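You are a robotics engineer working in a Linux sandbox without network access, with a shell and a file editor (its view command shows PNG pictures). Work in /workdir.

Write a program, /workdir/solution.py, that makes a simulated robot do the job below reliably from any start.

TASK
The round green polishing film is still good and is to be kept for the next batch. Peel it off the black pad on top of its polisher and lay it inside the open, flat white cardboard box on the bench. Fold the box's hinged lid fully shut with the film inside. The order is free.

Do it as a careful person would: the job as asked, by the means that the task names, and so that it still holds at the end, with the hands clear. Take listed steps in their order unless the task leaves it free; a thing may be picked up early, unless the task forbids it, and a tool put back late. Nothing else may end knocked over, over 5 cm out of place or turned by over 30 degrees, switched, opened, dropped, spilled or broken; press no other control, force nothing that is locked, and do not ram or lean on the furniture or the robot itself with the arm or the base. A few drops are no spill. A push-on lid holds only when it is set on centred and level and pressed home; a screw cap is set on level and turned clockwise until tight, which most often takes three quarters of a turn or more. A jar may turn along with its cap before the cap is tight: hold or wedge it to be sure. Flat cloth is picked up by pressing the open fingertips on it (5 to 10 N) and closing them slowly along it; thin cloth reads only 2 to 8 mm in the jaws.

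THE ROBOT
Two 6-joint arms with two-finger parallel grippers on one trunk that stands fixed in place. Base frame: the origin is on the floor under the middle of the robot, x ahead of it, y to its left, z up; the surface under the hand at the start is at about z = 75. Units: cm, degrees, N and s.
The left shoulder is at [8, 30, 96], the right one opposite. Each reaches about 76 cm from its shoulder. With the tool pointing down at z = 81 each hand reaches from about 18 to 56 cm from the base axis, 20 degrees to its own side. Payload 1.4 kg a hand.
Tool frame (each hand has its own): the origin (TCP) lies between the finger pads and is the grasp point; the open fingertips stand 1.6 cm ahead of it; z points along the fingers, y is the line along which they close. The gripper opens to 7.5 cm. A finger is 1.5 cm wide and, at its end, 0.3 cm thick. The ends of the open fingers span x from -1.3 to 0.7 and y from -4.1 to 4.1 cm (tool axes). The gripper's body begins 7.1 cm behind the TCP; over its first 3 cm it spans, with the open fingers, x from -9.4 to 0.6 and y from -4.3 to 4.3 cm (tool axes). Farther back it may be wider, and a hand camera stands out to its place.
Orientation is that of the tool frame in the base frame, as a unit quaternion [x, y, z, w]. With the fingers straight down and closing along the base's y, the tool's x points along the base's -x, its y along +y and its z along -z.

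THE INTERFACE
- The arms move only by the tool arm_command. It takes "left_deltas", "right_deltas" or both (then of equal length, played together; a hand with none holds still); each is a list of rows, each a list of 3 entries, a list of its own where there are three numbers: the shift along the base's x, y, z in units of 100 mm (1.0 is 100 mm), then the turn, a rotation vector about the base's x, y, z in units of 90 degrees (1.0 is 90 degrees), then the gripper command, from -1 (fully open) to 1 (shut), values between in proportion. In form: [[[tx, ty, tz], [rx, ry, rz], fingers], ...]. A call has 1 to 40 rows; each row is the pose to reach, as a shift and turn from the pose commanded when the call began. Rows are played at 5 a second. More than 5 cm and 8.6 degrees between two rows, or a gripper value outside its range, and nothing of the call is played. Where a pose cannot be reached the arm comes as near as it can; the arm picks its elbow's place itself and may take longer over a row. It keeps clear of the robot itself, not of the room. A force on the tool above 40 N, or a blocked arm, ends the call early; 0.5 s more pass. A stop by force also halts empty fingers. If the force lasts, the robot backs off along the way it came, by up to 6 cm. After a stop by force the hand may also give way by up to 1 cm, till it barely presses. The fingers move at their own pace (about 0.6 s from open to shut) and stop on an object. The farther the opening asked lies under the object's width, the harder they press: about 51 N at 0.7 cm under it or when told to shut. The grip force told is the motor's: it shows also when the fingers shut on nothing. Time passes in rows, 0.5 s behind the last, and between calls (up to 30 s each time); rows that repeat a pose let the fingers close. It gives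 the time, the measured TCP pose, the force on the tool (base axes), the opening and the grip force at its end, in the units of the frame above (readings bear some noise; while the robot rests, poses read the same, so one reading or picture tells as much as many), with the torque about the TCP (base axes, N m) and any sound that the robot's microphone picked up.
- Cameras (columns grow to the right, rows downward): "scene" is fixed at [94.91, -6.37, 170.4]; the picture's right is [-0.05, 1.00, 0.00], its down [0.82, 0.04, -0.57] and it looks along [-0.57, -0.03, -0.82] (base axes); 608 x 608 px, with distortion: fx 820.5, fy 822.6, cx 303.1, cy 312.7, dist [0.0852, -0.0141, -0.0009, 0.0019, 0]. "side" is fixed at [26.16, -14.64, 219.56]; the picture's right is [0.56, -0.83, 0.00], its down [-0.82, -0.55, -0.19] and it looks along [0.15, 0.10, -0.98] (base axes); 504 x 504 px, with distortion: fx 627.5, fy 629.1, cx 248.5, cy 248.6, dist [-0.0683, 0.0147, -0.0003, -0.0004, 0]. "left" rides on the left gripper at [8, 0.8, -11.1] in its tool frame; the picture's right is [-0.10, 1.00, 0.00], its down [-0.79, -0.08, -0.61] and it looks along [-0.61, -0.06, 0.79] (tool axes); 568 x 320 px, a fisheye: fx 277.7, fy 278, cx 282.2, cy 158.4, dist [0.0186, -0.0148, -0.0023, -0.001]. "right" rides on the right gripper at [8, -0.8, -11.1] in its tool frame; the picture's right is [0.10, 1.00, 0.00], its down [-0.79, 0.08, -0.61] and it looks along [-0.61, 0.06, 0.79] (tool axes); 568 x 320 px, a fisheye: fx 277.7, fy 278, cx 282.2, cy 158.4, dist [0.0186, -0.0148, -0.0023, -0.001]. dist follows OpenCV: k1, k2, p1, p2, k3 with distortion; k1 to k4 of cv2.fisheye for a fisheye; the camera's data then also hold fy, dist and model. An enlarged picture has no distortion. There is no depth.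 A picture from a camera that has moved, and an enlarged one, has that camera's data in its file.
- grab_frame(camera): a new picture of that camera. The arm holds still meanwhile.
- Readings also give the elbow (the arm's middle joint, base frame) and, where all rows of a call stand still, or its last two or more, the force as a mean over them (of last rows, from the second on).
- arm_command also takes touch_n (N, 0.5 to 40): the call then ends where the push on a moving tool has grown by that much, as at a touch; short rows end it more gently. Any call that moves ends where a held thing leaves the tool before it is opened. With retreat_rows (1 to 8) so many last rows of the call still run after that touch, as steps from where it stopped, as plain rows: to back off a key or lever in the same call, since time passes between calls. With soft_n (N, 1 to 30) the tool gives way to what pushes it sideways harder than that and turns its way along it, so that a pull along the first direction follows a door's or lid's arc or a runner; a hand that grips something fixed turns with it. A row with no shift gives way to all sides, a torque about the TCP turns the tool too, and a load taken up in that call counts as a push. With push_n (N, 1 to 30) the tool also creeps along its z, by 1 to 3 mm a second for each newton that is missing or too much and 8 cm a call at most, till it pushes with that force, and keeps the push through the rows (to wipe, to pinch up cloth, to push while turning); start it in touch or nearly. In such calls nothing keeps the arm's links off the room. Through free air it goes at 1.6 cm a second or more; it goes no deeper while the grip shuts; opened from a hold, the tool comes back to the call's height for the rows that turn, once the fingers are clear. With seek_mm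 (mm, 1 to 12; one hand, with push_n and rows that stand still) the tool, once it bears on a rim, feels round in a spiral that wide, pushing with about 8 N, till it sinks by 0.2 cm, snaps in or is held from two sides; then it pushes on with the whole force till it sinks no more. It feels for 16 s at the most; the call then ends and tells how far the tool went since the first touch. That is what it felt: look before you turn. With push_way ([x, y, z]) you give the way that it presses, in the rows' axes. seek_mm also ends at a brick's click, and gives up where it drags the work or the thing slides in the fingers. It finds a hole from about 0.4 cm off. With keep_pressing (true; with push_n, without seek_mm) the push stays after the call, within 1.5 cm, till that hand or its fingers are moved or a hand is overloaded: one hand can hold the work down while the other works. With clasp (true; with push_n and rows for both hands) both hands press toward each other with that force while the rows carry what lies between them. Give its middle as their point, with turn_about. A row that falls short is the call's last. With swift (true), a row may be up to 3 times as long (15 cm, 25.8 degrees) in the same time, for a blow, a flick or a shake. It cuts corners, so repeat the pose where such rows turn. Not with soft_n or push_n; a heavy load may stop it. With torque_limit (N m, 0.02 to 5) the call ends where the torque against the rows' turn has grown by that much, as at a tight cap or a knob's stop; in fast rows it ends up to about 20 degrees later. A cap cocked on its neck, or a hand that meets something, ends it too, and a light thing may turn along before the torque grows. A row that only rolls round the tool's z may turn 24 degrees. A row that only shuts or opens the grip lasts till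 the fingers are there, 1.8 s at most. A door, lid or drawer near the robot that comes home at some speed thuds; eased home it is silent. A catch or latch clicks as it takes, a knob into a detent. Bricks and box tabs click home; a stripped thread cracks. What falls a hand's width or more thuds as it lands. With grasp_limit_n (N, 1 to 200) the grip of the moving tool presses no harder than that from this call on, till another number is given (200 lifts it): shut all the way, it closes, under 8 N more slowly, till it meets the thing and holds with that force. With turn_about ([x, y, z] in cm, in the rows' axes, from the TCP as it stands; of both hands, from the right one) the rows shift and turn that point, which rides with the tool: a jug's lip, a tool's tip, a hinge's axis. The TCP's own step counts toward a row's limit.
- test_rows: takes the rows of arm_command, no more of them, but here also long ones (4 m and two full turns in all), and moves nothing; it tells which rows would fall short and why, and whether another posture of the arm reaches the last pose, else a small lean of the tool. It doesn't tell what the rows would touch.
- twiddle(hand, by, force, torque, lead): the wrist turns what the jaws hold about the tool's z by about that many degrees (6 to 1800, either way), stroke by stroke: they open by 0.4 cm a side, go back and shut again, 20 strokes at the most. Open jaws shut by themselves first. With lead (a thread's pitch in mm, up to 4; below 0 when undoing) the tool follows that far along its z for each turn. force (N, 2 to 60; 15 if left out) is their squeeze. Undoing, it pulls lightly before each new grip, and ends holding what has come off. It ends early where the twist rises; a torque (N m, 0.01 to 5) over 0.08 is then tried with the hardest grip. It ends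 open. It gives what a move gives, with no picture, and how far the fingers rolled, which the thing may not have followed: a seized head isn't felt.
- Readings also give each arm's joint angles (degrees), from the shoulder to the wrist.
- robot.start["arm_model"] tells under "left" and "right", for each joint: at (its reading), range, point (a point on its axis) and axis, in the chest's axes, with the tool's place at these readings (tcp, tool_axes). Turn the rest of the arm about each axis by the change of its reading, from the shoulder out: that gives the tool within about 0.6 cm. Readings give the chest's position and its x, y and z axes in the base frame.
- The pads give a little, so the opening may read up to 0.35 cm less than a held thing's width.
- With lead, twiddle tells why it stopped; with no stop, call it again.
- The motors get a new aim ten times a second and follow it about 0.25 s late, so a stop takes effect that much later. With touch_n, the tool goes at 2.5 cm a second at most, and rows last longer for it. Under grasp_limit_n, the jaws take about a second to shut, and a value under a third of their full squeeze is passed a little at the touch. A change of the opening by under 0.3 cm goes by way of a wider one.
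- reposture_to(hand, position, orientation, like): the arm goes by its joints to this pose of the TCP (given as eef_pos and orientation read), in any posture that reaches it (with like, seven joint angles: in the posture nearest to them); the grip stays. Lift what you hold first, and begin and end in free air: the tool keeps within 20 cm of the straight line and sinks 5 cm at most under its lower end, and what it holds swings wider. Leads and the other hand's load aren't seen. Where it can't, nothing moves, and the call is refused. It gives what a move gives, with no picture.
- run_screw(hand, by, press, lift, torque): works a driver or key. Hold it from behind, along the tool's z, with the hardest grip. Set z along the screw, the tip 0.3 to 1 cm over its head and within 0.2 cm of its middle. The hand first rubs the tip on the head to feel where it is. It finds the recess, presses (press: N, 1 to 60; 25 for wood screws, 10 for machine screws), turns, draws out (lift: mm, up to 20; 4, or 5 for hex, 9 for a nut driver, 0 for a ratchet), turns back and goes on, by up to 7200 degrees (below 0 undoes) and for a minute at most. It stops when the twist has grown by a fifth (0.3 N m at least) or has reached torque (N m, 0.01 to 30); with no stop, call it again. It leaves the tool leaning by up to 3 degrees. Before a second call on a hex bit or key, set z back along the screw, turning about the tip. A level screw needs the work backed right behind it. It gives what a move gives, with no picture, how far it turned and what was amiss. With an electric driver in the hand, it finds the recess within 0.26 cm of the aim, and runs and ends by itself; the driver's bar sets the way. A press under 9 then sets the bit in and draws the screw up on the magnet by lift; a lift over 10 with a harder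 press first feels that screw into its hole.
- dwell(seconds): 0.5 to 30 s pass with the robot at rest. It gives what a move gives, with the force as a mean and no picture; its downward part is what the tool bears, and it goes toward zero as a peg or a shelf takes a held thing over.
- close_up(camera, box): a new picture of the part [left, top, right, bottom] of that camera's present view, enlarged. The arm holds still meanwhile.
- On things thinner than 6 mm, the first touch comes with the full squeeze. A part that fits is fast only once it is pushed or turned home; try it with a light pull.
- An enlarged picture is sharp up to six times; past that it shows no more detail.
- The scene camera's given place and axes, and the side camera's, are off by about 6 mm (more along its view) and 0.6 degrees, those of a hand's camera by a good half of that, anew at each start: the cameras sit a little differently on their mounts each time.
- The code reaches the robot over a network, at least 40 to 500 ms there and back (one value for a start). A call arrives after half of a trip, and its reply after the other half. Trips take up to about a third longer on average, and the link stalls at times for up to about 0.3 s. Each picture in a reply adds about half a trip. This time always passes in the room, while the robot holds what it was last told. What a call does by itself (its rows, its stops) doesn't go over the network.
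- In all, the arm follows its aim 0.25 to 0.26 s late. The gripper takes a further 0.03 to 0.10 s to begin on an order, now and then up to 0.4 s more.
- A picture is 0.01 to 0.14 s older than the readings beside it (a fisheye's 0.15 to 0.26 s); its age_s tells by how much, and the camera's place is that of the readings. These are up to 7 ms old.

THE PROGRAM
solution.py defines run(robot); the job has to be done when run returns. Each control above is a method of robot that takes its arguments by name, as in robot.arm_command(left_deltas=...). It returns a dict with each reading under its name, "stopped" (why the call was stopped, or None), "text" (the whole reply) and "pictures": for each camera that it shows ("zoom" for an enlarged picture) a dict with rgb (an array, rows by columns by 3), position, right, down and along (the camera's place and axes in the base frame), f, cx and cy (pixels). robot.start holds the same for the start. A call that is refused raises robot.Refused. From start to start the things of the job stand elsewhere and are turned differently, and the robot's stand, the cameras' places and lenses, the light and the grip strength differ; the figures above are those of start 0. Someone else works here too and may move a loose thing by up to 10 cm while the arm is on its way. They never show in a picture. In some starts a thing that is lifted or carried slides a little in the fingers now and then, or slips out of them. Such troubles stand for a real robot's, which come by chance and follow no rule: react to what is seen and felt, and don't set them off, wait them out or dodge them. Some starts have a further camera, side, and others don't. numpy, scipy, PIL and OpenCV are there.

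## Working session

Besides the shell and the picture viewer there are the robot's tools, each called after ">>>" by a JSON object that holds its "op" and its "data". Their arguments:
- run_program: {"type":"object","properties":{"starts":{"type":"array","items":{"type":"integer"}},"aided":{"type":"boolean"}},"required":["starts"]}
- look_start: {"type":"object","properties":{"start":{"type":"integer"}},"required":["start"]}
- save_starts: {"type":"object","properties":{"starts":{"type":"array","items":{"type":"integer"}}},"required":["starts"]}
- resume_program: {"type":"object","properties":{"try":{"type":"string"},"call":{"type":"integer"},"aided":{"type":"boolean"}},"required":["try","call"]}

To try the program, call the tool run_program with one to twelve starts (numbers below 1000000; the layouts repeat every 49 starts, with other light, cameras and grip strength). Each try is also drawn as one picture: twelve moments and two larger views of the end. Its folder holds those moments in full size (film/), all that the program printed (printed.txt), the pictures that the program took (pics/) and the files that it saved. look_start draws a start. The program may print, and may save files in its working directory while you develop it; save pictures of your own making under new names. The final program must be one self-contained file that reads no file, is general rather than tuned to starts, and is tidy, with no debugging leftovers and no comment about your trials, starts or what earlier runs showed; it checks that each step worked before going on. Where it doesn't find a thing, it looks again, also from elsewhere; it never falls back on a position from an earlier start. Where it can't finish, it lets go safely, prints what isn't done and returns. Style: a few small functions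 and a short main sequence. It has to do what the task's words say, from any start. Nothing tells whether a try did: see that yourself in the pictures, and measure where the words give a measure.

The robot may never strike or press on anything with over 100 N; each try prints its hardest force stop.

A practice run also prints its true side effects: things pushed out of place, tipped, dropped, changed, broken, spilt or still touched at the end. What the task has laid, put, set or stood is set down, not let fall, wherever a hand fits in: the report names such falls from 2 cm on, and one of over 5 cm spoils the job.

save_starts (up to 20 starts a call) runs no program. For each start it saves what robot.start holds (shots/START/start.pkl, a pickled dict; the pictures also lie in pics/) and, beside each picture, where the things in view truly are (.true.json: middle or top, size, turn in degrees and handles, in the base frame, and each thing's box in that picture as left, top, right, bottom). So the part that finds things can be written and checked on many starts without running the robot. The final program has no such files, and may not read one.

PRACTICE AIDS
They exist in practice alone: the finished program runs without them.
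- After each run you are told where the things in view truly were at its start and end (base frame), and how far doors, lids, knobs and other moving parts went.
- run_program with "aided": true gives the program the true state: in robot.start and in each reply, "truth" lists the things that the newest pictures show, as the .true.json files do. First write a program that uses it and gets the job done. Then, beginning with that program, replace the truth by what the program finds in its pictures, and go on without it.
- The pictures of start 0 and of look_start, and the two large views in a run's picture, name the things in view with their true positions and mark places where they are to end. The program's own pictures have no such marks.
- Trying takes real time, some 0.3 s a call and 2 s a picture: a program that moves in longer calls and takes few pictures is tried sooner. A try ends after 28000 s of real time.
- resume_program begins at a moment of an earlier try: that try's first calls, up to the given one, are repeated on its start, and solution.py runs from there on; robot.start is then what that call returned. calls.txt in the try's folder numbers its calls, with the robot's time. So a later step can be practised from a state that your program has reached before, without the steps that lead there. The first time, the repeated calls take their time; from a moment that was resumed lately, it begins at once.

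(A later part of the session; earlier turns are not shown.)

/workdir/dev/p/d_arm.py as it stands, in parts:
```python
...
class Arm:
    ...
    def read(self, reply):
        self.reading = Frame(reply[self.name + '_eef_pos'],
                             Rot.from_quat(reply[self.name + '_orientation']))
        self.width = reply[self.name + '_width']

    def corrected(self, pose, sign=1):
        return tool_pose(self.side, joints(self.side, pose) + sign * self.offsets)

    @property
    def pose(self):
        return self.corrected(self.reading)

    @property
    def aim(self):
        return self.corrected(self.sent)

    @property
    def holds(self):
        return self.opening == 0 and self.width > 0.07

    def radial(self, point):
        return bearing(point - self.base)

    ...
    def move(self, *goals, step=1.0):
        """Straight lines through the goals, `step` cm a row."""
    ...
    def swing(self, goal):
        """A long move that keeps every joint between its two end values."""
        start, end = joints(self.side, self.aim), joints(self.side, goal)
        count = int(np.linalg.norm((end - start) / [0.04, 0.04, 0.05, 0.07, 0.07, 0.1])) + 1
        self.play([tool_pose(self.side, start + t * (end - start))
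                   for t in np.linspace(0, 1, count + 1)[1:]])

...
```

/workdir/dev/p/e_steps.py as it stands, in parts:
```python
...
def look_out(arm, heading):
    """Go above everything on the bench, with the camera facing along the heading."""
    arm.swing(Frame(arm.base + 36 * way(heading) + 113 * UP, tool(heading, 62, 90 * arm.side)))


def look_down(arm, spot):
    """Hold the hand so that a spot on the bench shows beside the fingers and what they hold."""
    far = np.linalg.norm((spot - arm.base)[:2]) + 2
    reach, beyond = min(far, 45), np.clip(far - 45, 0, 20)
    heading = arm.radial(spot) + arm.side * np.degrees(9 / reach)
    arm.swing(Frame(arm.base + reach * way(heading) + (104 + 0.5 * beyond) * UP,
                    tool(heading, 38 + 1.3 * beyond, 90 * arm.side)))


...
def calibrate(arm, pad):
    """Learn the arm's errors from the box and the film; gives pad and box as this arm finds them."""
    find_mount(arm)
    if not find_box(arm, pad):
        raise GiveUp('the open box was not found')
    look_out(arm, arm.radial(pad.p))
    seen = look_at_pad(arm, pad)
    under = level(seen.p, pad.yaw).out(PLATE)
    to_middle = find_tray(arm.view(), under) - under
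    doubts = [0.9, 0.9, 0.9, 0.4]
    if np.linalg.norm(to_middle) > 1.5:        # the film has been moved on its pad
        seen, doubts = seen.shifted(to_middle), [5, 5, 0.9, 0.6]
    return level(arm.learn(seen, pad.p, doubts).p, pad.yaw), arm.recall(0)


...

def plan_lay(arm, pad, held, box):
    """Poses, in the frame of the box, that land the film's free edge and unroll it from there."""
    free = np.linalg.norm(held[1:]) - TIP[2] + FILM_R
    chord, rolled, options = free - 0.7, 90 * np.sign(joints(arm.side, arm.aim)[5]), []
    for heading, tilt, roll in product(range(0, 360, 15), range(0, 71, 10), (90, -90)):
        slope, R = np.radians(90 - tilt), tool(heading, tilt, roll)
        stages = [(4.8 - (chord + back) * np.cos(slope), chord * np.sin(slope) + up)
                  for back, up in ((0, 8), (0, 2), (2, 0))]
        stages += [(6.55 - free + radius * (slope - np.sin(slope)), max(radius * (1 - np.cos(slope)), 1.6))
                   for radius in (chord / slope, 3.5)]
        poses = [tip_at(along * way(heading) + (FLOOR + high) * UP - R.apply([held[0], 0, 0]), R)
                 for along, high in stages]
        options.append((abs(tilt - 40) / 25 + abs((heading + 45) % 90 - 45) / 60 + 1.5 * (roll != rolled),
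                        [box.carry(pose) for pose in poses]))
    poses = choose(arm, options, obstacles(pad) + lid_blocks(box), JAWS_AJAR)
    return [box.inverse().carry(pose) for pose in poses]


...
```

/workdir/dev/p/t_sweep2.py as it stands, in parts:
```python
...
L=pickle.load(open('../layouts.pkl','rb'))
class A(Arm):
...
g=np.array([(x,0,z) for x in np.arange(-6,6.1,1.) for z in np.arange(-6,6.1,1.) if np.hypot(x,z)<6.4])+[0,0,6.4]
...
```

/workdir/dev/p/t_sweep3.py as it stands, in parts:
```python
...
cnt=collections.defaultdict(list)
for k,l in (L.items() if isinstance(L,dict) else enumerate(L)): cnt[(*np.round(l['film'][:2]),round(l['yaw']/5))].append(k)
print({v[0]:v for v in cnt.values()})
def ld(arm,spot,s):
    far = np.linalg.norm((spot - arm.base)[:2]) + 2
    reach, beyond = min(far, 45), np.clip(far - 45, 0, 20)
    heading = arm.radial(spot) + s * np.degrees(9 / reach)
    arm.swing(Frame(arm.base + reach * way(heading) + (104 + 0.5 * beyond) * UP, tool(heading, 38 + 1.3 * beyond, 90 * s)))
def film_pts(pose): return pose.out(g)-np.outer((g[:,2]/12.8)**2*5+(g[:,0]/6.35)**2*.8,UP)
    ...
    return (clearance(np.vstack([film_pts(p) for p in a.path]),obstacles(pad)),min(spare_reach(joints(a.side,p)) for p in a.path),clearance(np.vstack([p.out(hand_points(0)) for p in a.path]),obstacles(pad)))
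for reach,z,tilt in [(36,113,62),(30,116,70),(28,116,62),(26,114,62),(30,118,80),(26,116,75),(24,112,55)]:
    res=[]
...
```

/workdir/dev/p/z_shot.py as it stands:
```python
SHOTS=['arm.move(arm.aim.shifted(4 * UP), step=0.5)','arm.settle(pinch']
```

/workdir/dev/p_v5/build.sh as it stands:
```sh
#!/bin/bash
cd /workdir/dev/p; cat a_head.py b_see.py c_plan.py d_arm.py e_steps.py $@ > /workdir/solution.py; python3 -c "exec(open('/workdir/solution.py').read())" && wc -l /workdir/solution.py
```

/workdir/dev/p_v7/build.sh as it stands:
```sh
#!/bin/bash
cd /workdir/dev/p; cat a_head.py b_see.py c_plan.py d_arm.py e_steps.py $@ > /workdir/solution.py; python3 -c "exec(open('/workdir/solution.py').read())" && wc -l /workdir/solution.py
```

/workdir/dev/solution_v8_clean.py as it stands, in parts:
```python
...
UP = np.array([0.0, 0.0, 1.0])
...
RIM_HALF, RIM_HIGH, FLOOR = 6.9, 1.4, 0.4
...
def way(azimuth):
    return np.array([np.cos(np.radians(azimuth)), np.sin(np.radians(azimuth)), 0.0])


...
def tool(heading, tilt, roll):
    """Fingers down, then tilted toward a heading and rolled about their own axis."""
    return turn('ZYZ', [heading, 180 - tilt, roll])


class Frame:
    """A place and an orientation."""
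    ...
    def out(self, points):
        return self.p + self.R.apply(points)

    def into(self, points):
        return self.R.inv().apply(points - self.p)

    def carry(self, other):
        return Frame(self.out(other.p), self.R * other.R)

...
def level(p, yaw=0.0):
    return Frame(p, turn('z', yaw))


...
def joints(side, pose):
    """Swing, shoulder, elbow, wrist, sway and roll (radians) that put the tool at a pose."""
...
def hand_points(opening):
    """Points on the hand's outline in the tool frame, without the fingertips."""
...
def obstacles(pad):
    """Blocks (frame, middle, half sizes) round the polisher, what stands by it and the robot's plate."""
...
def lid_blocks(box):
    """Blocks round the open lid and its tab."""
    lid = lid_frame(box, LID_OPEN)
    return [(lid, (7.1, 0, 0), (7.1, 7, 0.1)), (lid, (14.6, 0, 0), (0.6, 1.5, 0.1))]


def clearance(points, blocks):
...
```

```bash
cd /workdir/dev/p
cat > t_sweep4.py <<'EOF'
exec(open('t_sweep3.py').read().split("for reach,z,tilt")[0].replace("print({v","({v"))
for k,pad,side,box,clear in C:
    a=A(side); a.sent=clear; h,_,r=clear.R.as_euler('ZYZ',degrees=True); s=np.sign(r)
    a.move(Frame(clear.p+6*UP,tool(h,90,r))); hd=a.radial(pad.p)
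    a.swing(Frame(a.base+30*way(hd)+118*UP,tool(hd,80,90*s))); c=a.sent
    for kk in [v for v in cnt.values() if v[0]==k][0][:6]:
        a.sent=c; ld(a,np.r_[L[kk]['box'][:2],76.4],s); ob=obstacles(pad)
        T=np.array([[clearance(film_pts(p),[b]) for b in ob] for p in a.path]); i,j=np.unravel_index(T.argmin(),T.shape)
        print(kk,'box in pad',pad.into(np.r_[L[kk]['box'][:2],76.4])[:2],'min %.1f'%T.min(),'step',i+1,'/',len(T),'block',j,'tcp in pad',pad.into(a.sent.p),'film end',pad.into(film_pts(a.sent)[np.argmax(g[:,2])]))
EOF
python3 t_sweep4.py
```

```text
0 box in pad [-27.1  -8.2] min -1.5 step 28 / 28 block 4 tcp in pad [-22.9 -16.2   2.1] film end [-15.7 -13.  -12.4]
2 box in pad [-30.1  -4.4] min -1.1 step 25 / 25 block 4 tcp in pad [-25.  -11.8   2.1] film end [-18.2  -7.9 -12.4]
3 box in pad [-28.7   8.1] min 2.2 step 25 / 25 block 4 tcp in pad [-26.3  -1.6   4.8] film end [-19.5   4.4  -8.7]
4 box in pad [-30.1   4.1] min -0.3 step 27 / 27 block 4 tcp in pad [-25.3  -3.5   3. ] film end [-18.9   1.8 -11.2]
6 box in pad [-28.9 -10.9] min -0.9 step 25 / 25 block 4 tcp in pad [-25.1 -19.1   2.1] film end [-17.7 -16.3 -12.4]
8 box in pad [-29.3  -7.6] min -1.2 step 25 / 25 block 4 tcp in pad [-24.9 -15.4   2.1] film end [-17.7 -12.  -12.4]
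1 box in pad [-27.5  -7.5] min -0.6 step 27 / 27 block 2 tcp in pad [-21.8  -0.6   2.8] film end [-15.9  -6.3 -11.5]
5 box in pad [-29.1  -5.4] min 2.5 step 25 / 25 block 4 tcp in pad [-26.8   4.5   5. ] film end [-20.1  -1.7  -8.4]
13 box in pad [-27.9   3.1] min -0.4 step 27 / 27 block 4 tcp in pad [-23.7  11.    3. ] film end [-16.9   6.3 -11.3]
28 box in pad [-29.5   9.3] min -1.4 step 26 / 26 block 4 tcp in pad [-24.7  16.9   2.1] film end [-17.7  13.1 -12.4]
36 box in pad [-29.5  -2.2] min 0.9 step 26 / 26 block 4 tcp in pad [-25.8   6.3   3.9] film end [-19.3   0.7 -10. ]
37 box in pad [-29.7   5.1] min -1.5 step 27 / 27 block 4 tcp in pad [-24.1  12.2   2.1] film end [-17.6   7.8 -12.4]
41 box in pad [-30.   -2.7] min 0.8 step 26 / 26 block 4 tcp in pad [-26.1   5.7   3.8] film end [-19.7  -0.  -10.1]
7 box in pad [-30.4   1.6] min -1.5 step 20 / 20 block 4 tcp in pad [-23.4   7.3   2.1] film end [-18.    1.6 -12.4]
45 box in pad [-28.8   8.2] min -1.5 step 18 / 18 block 4 tcp in pad [-23.   15.    2.1] film end [-16.5  10.6 -12.4]
47 box in pad [-29.9  -6.4] min -1.5 step 27 / 27 block 4 tcp in pad [-22.2  -1.8   2.1] film end [-17.7  -8.2 -12.4]
9 box in pad [-29.2  -7. ] min -0.5 step 20 / 20 block 4 tcp in pad [-25.4 -15.1   2.1] film end [-18.  -12.5 -12.4]
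35 box in pad [-29.2   9. ] min -1.5 step 26 / 26 block 4 tcp in pad [-22.6   2.9   2.1] film end [-16.8   8.3 -12.4]
10 box in pad [-28.6  -1.5] min 1.6 step 5 / 35 block 11 tcp in pad [-36.8  -5.2   2.1] film end [-34.1 -12.6 -12.4]
15 box in pad [-29.   -8.1] min -1.5 step 28 / 28 block 4 tcp in pad [-23.8 -15.4   2.1] film end [-17.1 -11.3 -12.4]
26 box in pad [-28.8   3.7] min 2.4 step 25 / 25 block 4 tcp in pad [-26.5  -6.1   5. ] film end [-19.8  -0.1  -8.5]
30 box in pad [-31.3   7.5] min 3.6 step 25 / 25 block 4 tcp in pad [-28.7  -2.7   5.4] film end [-22.4   4.1  -7.9]
16 box in pad [-31.    1.4] min 6.9 step 8 / 30 block 13 tcp in pad [-42.5   9.1   8. ] film end [-39.7  -0.6  -4.2]
17 box in pad [-28.4  -7.7] min -1.5 step 21 / 21 block 4 tcp in pad [-23.7 -15.4   2.1] film end [-16.7 -11.8 -12.4]
19 box in pad [-29.3   7.5] min 5.7 step 5 / 29 block 10 tcp in pad [-42.4  -5.2  10.6] film end [-39.4   5.4  -0.4]
21 box in pad [-29.1  10. ] min 3.0 step 25 / 25 block 4 tcp in pad [-25.7   0.1   5.4] film end [-20.    7.3  -7.9]
29 box in pad [-31.5   1.1] min -1.3 step 26 / 26 block 4 tcp in pad [-24.4  -4.5   2.1] film end [-19.1   1.4 -12.4]
22 box in pad [-29.5   4.9] min -1.5 step 21 / 21 block 4 tcp in pad [-21.7   0.4   2.1] film end [-17.2   6.9 -12.4]
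23 box in pad [-27.9  -6.8] min 1.3 step 26 / 26 block 2 tcp in pad [-23.6   1.6   4.1] film end [-17.7  -4.9  -9.6]
27 box in pad [-29.1   3.2] min -1.5 step 24 / 24 block 4 tcp in pad [-22.9   9.7   2.1] film end [-16.8   4.8 -12.4]
24 box in pad [-29.9   3.2] min 7.2 step 10 / 29 block 13 tcp in pad [-41.2  13.9   9. ] film end [-39.2   3.6  -2.7]
32 box in pad [-30.2  -1.7] min -1.0 step 25 / 25 block 4 tcp in pad [-25.1   5.7   2.1] film end [-18.3   1.8 -12.4]
44 box in pad [-28.7  -6.4] min 0.2 step 23 / 24 block 4 tcp in pad [-26.1 -15.    2.1] film end [-18.4 -13.4 -12.4]
46 box in pad [-28.6  -3.7] min 7.6 step 6 / 29 block 13 tcp in pad [-42.    4.9   9.3] film end [-37.9  -4.8  -2.3]
48 box in pad [-31.2  -1.4] min -1.2 step 17 / 17 block 4 tcp in pad [-24.7  -7.5   2.1] film end [-18.7  -2.3 -12.4]
```

```bash
cd /workdir/dev/p; python3 - <<'EOF'
s=open('d_arm.py').read()
s=s.replace('''    def radial(self, point):''','''    @property
    def camera_side(self):
        """The camera rides on the outer side, but a hand that holds the film is not turned over."""
        return np.sign(joints(self.side, self.aim)[5]) if self.holds else self.side

    def radial(self, point):''')
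open('d_arm.py','w').write(s)
s=open('e_steps.py').read()
s=s.replace('''    heading = arm.radial(spot) + arm.side * np.degrees(9 / reach)
    arm.swing(Frame(arm.base + reach * way(heading) + (104 + 0.5 * beyond) * UP,
                    tool(heading, 38 + 1.3 * beyond, 90 * arm.side)))''','''    heading = arm.radial(spot) + arm.camera_side * np.degrees(9 / reach)
    arm.swing(Frame(arm.base + reach * way(heading) + (104 + 0.5 * beyond) * UP,
                    tool(heading, 38 + 1.3 * beyond, 90 * arm.camera_side)))''')
s=s.replace('''def plan_lay(arm, pad, held, box):''','''def carry_off(arm, pad):
    """Raise the hanging film well above the polisher's posts, then bring it in toward the robot."""
    heading, _, roll = arm.aim.R.as_euler('ZYZ', degrees=True)
    arm.move(Frame(arm.aim.p + 6 * UP, tool(heading, 90, roll)))
    heading = arm.radial(pad.p)
    arm.swing(Frame(arm.base + 30 * way(heading) + 118 * UP, tool(heading, 80, roll)))


def plan_lay(arm, pad, held, box):''')
s=s.replace('''    look_out(arm, arm.radial(pad.p))
    box, may_have_moved = find_box''','''    carry_off(arm, pad)
    box, may_have_moved = find_box''')
open('e_steps.py','w').write(s)
EOF
grep -n "camera_side\|carry_off" *.py
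cat > t_rev.py <<'EOF'
exec(open('t_sweep2.py').read().split("if __name__")[0])
np.set_printoptions(precision=1,suppress=True,linewidth=200)
A.opening=0; A.width=0.14
rng=np.random.default_rng(0)
print(L[10].keys())
for k,pad,side,box,clear in C:
    if np.sign(clear.R.as_euler('ZYZ')[2])==side: continue
    l=L[k]
    for t in range(6):
        d=0 if t==0 else 10*way(rng.uniform(0,360))*rng.uniform(.5,1)
        b=level(np.r_[l['box'][:2],75]+d,l['hinge'] if 'hinge' in l else l['byaw'])
        a=A(side); a.sent=clear; carry_off(a,pad); look_down(a,b.p+RIM_HIGH*UP); q0=np.degrees(joints(side,a.sent))
        try: P=plan_lay(a,pad,np.array([0.1,0,6.5]),b)
        except GiveUp as e: print(k,t,e); continue
        P=[b.carry(p) for p in P]; a.swing(P[0])
        hc=clearance(np.vstack([p.out(hand_points(0)) for p in a.path]),obstacles(pad)+lid_blocks(b))
        print(k,t,'box',b.p[:2],'look q',q0,'lay',P[0].R.as_euler('ZYZ',degrees=True),'q5',np.degrees([joints(side,p)[5] for p in P]),'hand cl %.1f'%hc)
EOF
python3 t_rev.py
```

```text
d_arm.py:36:    def camera_side(self):
e_steps.py:26:    heading = arm.radial(spot) + arm.camera_side * np.degrees(9 / reach)
e_steps.py:28:                    tool(heading, 38 + 1.3 * beyond, 90 * arm.camera_side)))
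e_steps.py:250:def carry_off(arm, pad):
e_steps.py:285:    carry_off(arm, pad)
dict_keys(['film', 'yaw', 'box', 'hinge', 'byaw'])
10 0 box [43.6 10.4] look q [-31.8  84.1  82.6 143.8   4.5 -84.2] lay [-13.4 150.  -90. ] q5 [ -99.1  -99.1  -99.4  -99.9 -100.3] hand cl 7.7
10 1 box [39.5  5.6] look q [-40.4  86.2  84.9 143.6   4.7 -84. ] lay [-58.4 150.  -90. ] q5 [-58.7 -58.7 -57.8 -56.4 -55.2] hand cl 8.9
10 2 box [48.5 11.7] look q [-27.3  85.7  83.2 140.5   5.  -84.5] lay [ 16.6 140.   90. ] q5 [39.8 39.8 38.1 37.9 36.6] hand cl 9.5
10 3 box [47.3  1.6] look q [-38.3  88.9  85.5 136.4   5.6 -84.8] lay [-43.4 150.  -90. ] q5 [-75.2 -75.2 -74.8 -74.2 -73.8] hand cl 8.2
10 4 box [36.8  5. ] look q [-43.4  90.   88.8 143.5   4.9 -83.7] lay [-73.4 150.  -90. ] q5 [-44.8 -44.8 -43.6 -41.7 -40. ] hand cl 9.6
10 5 box [34.3  7.8] look q [-42.7  97.9  96.1 144.2   5.6 -82.8] lay [-73.4 150.  -90. ] q5 [-42.1 -42.1 -40.7 -38.5 -36.5] hand cl 9.5
16 0 box [54.   3.7] look q [-32.2  92.3  88.  131.3   6.4 -85.2] lay [-39.2 150.  -90. ] q5 [-74.2 -74.2 -73.9 -73.4 -72.9] hand cl 7.5
16 1 box [56.  -0.9] look q [-35.   94.9  90.  126.6   6.9 -85.7] lay [-39.2 150.  -90. ] q5 [-77.8 -77.8 -77.5 -77.2 -76.9] hand cl 9.2
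16 2 box [57.2 -0.3] look q [-33.9  95.4  90.4 125.8   7.1 -85.8] lay [-39.2 140.  -90. ] q5 [-77.2 -77.2 -76.9 -76.8 -76.6] hand cl 6.6
16 3 box [53.3 -2.1] look q [-37.6  93.9  89.2 128.6   6.7 -85.5] lay [-39.2 150.  -90. ] q5 [-80.2 -80.2 -80.  -79.7 -79.4] hand cl 11.2
16 4 box [59.  -2.1] look q [-34.4  96.8  91.5 122.8   7.4 -86.2] lay [-39.2 140.  -90. ] q5 [-78.1 -78.1 -77.8 -77.8 -77.5] hand cl 6.6
16 5 box [51.8 10.5] look q [-26.9  88.6  85.3 136.7   5.6 -84.7] lay [-24.2 140.  -90. ] q5 [-83.4 -83.4 -83.1 -83.1 -82.9] hand cl 6.3
19 0 box [58.7 -1.4] look q [ 31.7  95.6  90.6 125.3  -7.1  85.9] lay [ 33.9 140.   90. ] q5 [80.4 80.4 80.1 80.1 79.9] hand cl 5.8
19 1 box [64.2 -0.4] look q [ 30.   97.3  91.9 121.6  -7.5  86.3] lay [ 18.9 140.   90. ] q5 [93.9 93.9 94.1 94.1 94.1] hand cl 5.9
19 2 box [54.8 -8.6] look q [ 27.3  91.2  87.2 133.   -6.1  85.1] lay [ 18.9 140.   90. ] q5 [89.9 89.9 89.9 89.9 89.9] hand cl 6.2
19 3 box [53.5 -6. ] look q [ 30.4  91.3  87.2 133.   -6.1  85.1] lay [ 33.9 140.   90. ] q5 [77.7 77.7 77.3 77.3 77. ] hand cl 6.1
19 4 box [68.6 -1.6] look q [ 27.5  97.3  91.9 121.6  -7.5  86.3] lay [  3.9 120.   90. ] q5 [102.5 102.5 102.9 102.4 102.5] hand cl 4.7
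19 5 box [55.4 -9. ] look q [ 26.6  91.6  87.5 132.4  -6.2  85.1] lay [ 18.9 140.   90. ] q5 [89.3 89.3 89.2 89.2 89.2] hand cl 5.6
24 0 box [53.5 -1.3] look q [-36.8  93.7  89.1 128.8   6.7 -85.5] lay [-17.6 150.  -90. ] q5 [-101.9 -101.9 -102.2 -102.5 -102.9] hand cl 7.4
24 1 box [50.9 -7.7] look q [-43.4  94.8  90.  126.8   6.9 -85.7] lay [-62.6 140.  -90. ] q5 [-63.  -63.  -62.2 -62.1 -61.6] hand cl 7.2
24 2 box [59.2  5.2] look q [-28.3  94.9  90.  126.7   6.9 -85.7] lay [ 12.4 140.   90. ] q5 [46.9 46.9 45.7 45.6 44.8] hand cl 6.9
24 3 box [47.  -2.3] look q [-41.9  90.5  86.7 134.1   6.  -85. ] lay [-62.6 150.  -90. ] q5 [-59.3 -59.3 -58.7 -57.7 -56.8] hand cl 8.8
24 4 box [44.1 -0.5] look q [-42.5  87.8  84.7 137.8   5.4 -84.7] lay [-62.6 150.  -90. ] q5 [-59.  -59.  -58.3 -57.2 -56.2] hand cl 9.2
24 5 box [59.7 -4. ] look q [-35.5  97.3  91.9 121.6   7.5 -86.3] lay [-17.6 140.  -90. ] q5 [-100.6 -100.6 -100.9 -101.  -101.2] hand cl 7.1
46 0 box [59.3  8.9] look q [-25.   94.   89.3 128.3   6.7 -85.5] lay [-40.4 130.  -90. ] q5 [-68.2 -68.2 -67.4 -67.9 -67.6] hand cl 2.4
46 1 box [53.3  6. ] look q [-30.5  91.1  87.2 133.1   6.1 -85.1] lay [-55.4 150.  -90. ] q5 [-55.1 -55.1 -54.3 -53.2 -52.3] hand cl 9.0
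46 2 box [53.8  5.2] look q [-31.1  91.7  87.6 132.3   6.2 -85.1] lay [-55.4 150.  -90. ] q5 [-55.9 -55.9 -55.2 -54.1 -53.2] hand cl 9.2
46 3 box [52.  14.9] look q [-22.1  87.5  84.5 138.2   5.3 -84.6] lay [-40.4 140.  -90. ] q5 [-60.7 -60.7 -59.7 -59.6 -58.8] hand cl 5.2
46 4 there is no room for the hand
46 5 there is no room for the hand
```

```bash
cd /workdir/dev/p; echo "SHOTS=['tool(heading, 90, roll)','118 * UP']" > z_shot.py; ./build.sh z_dbg.py z_shot.py; python3 -c "print([s%49 for s in (6051,6073,6086,6092,6095,6083,6098,6075)])"
```

```text
1065 /workdir/solution.py
[24, 46, 10, 16, 19, 7, 22, 48]
```

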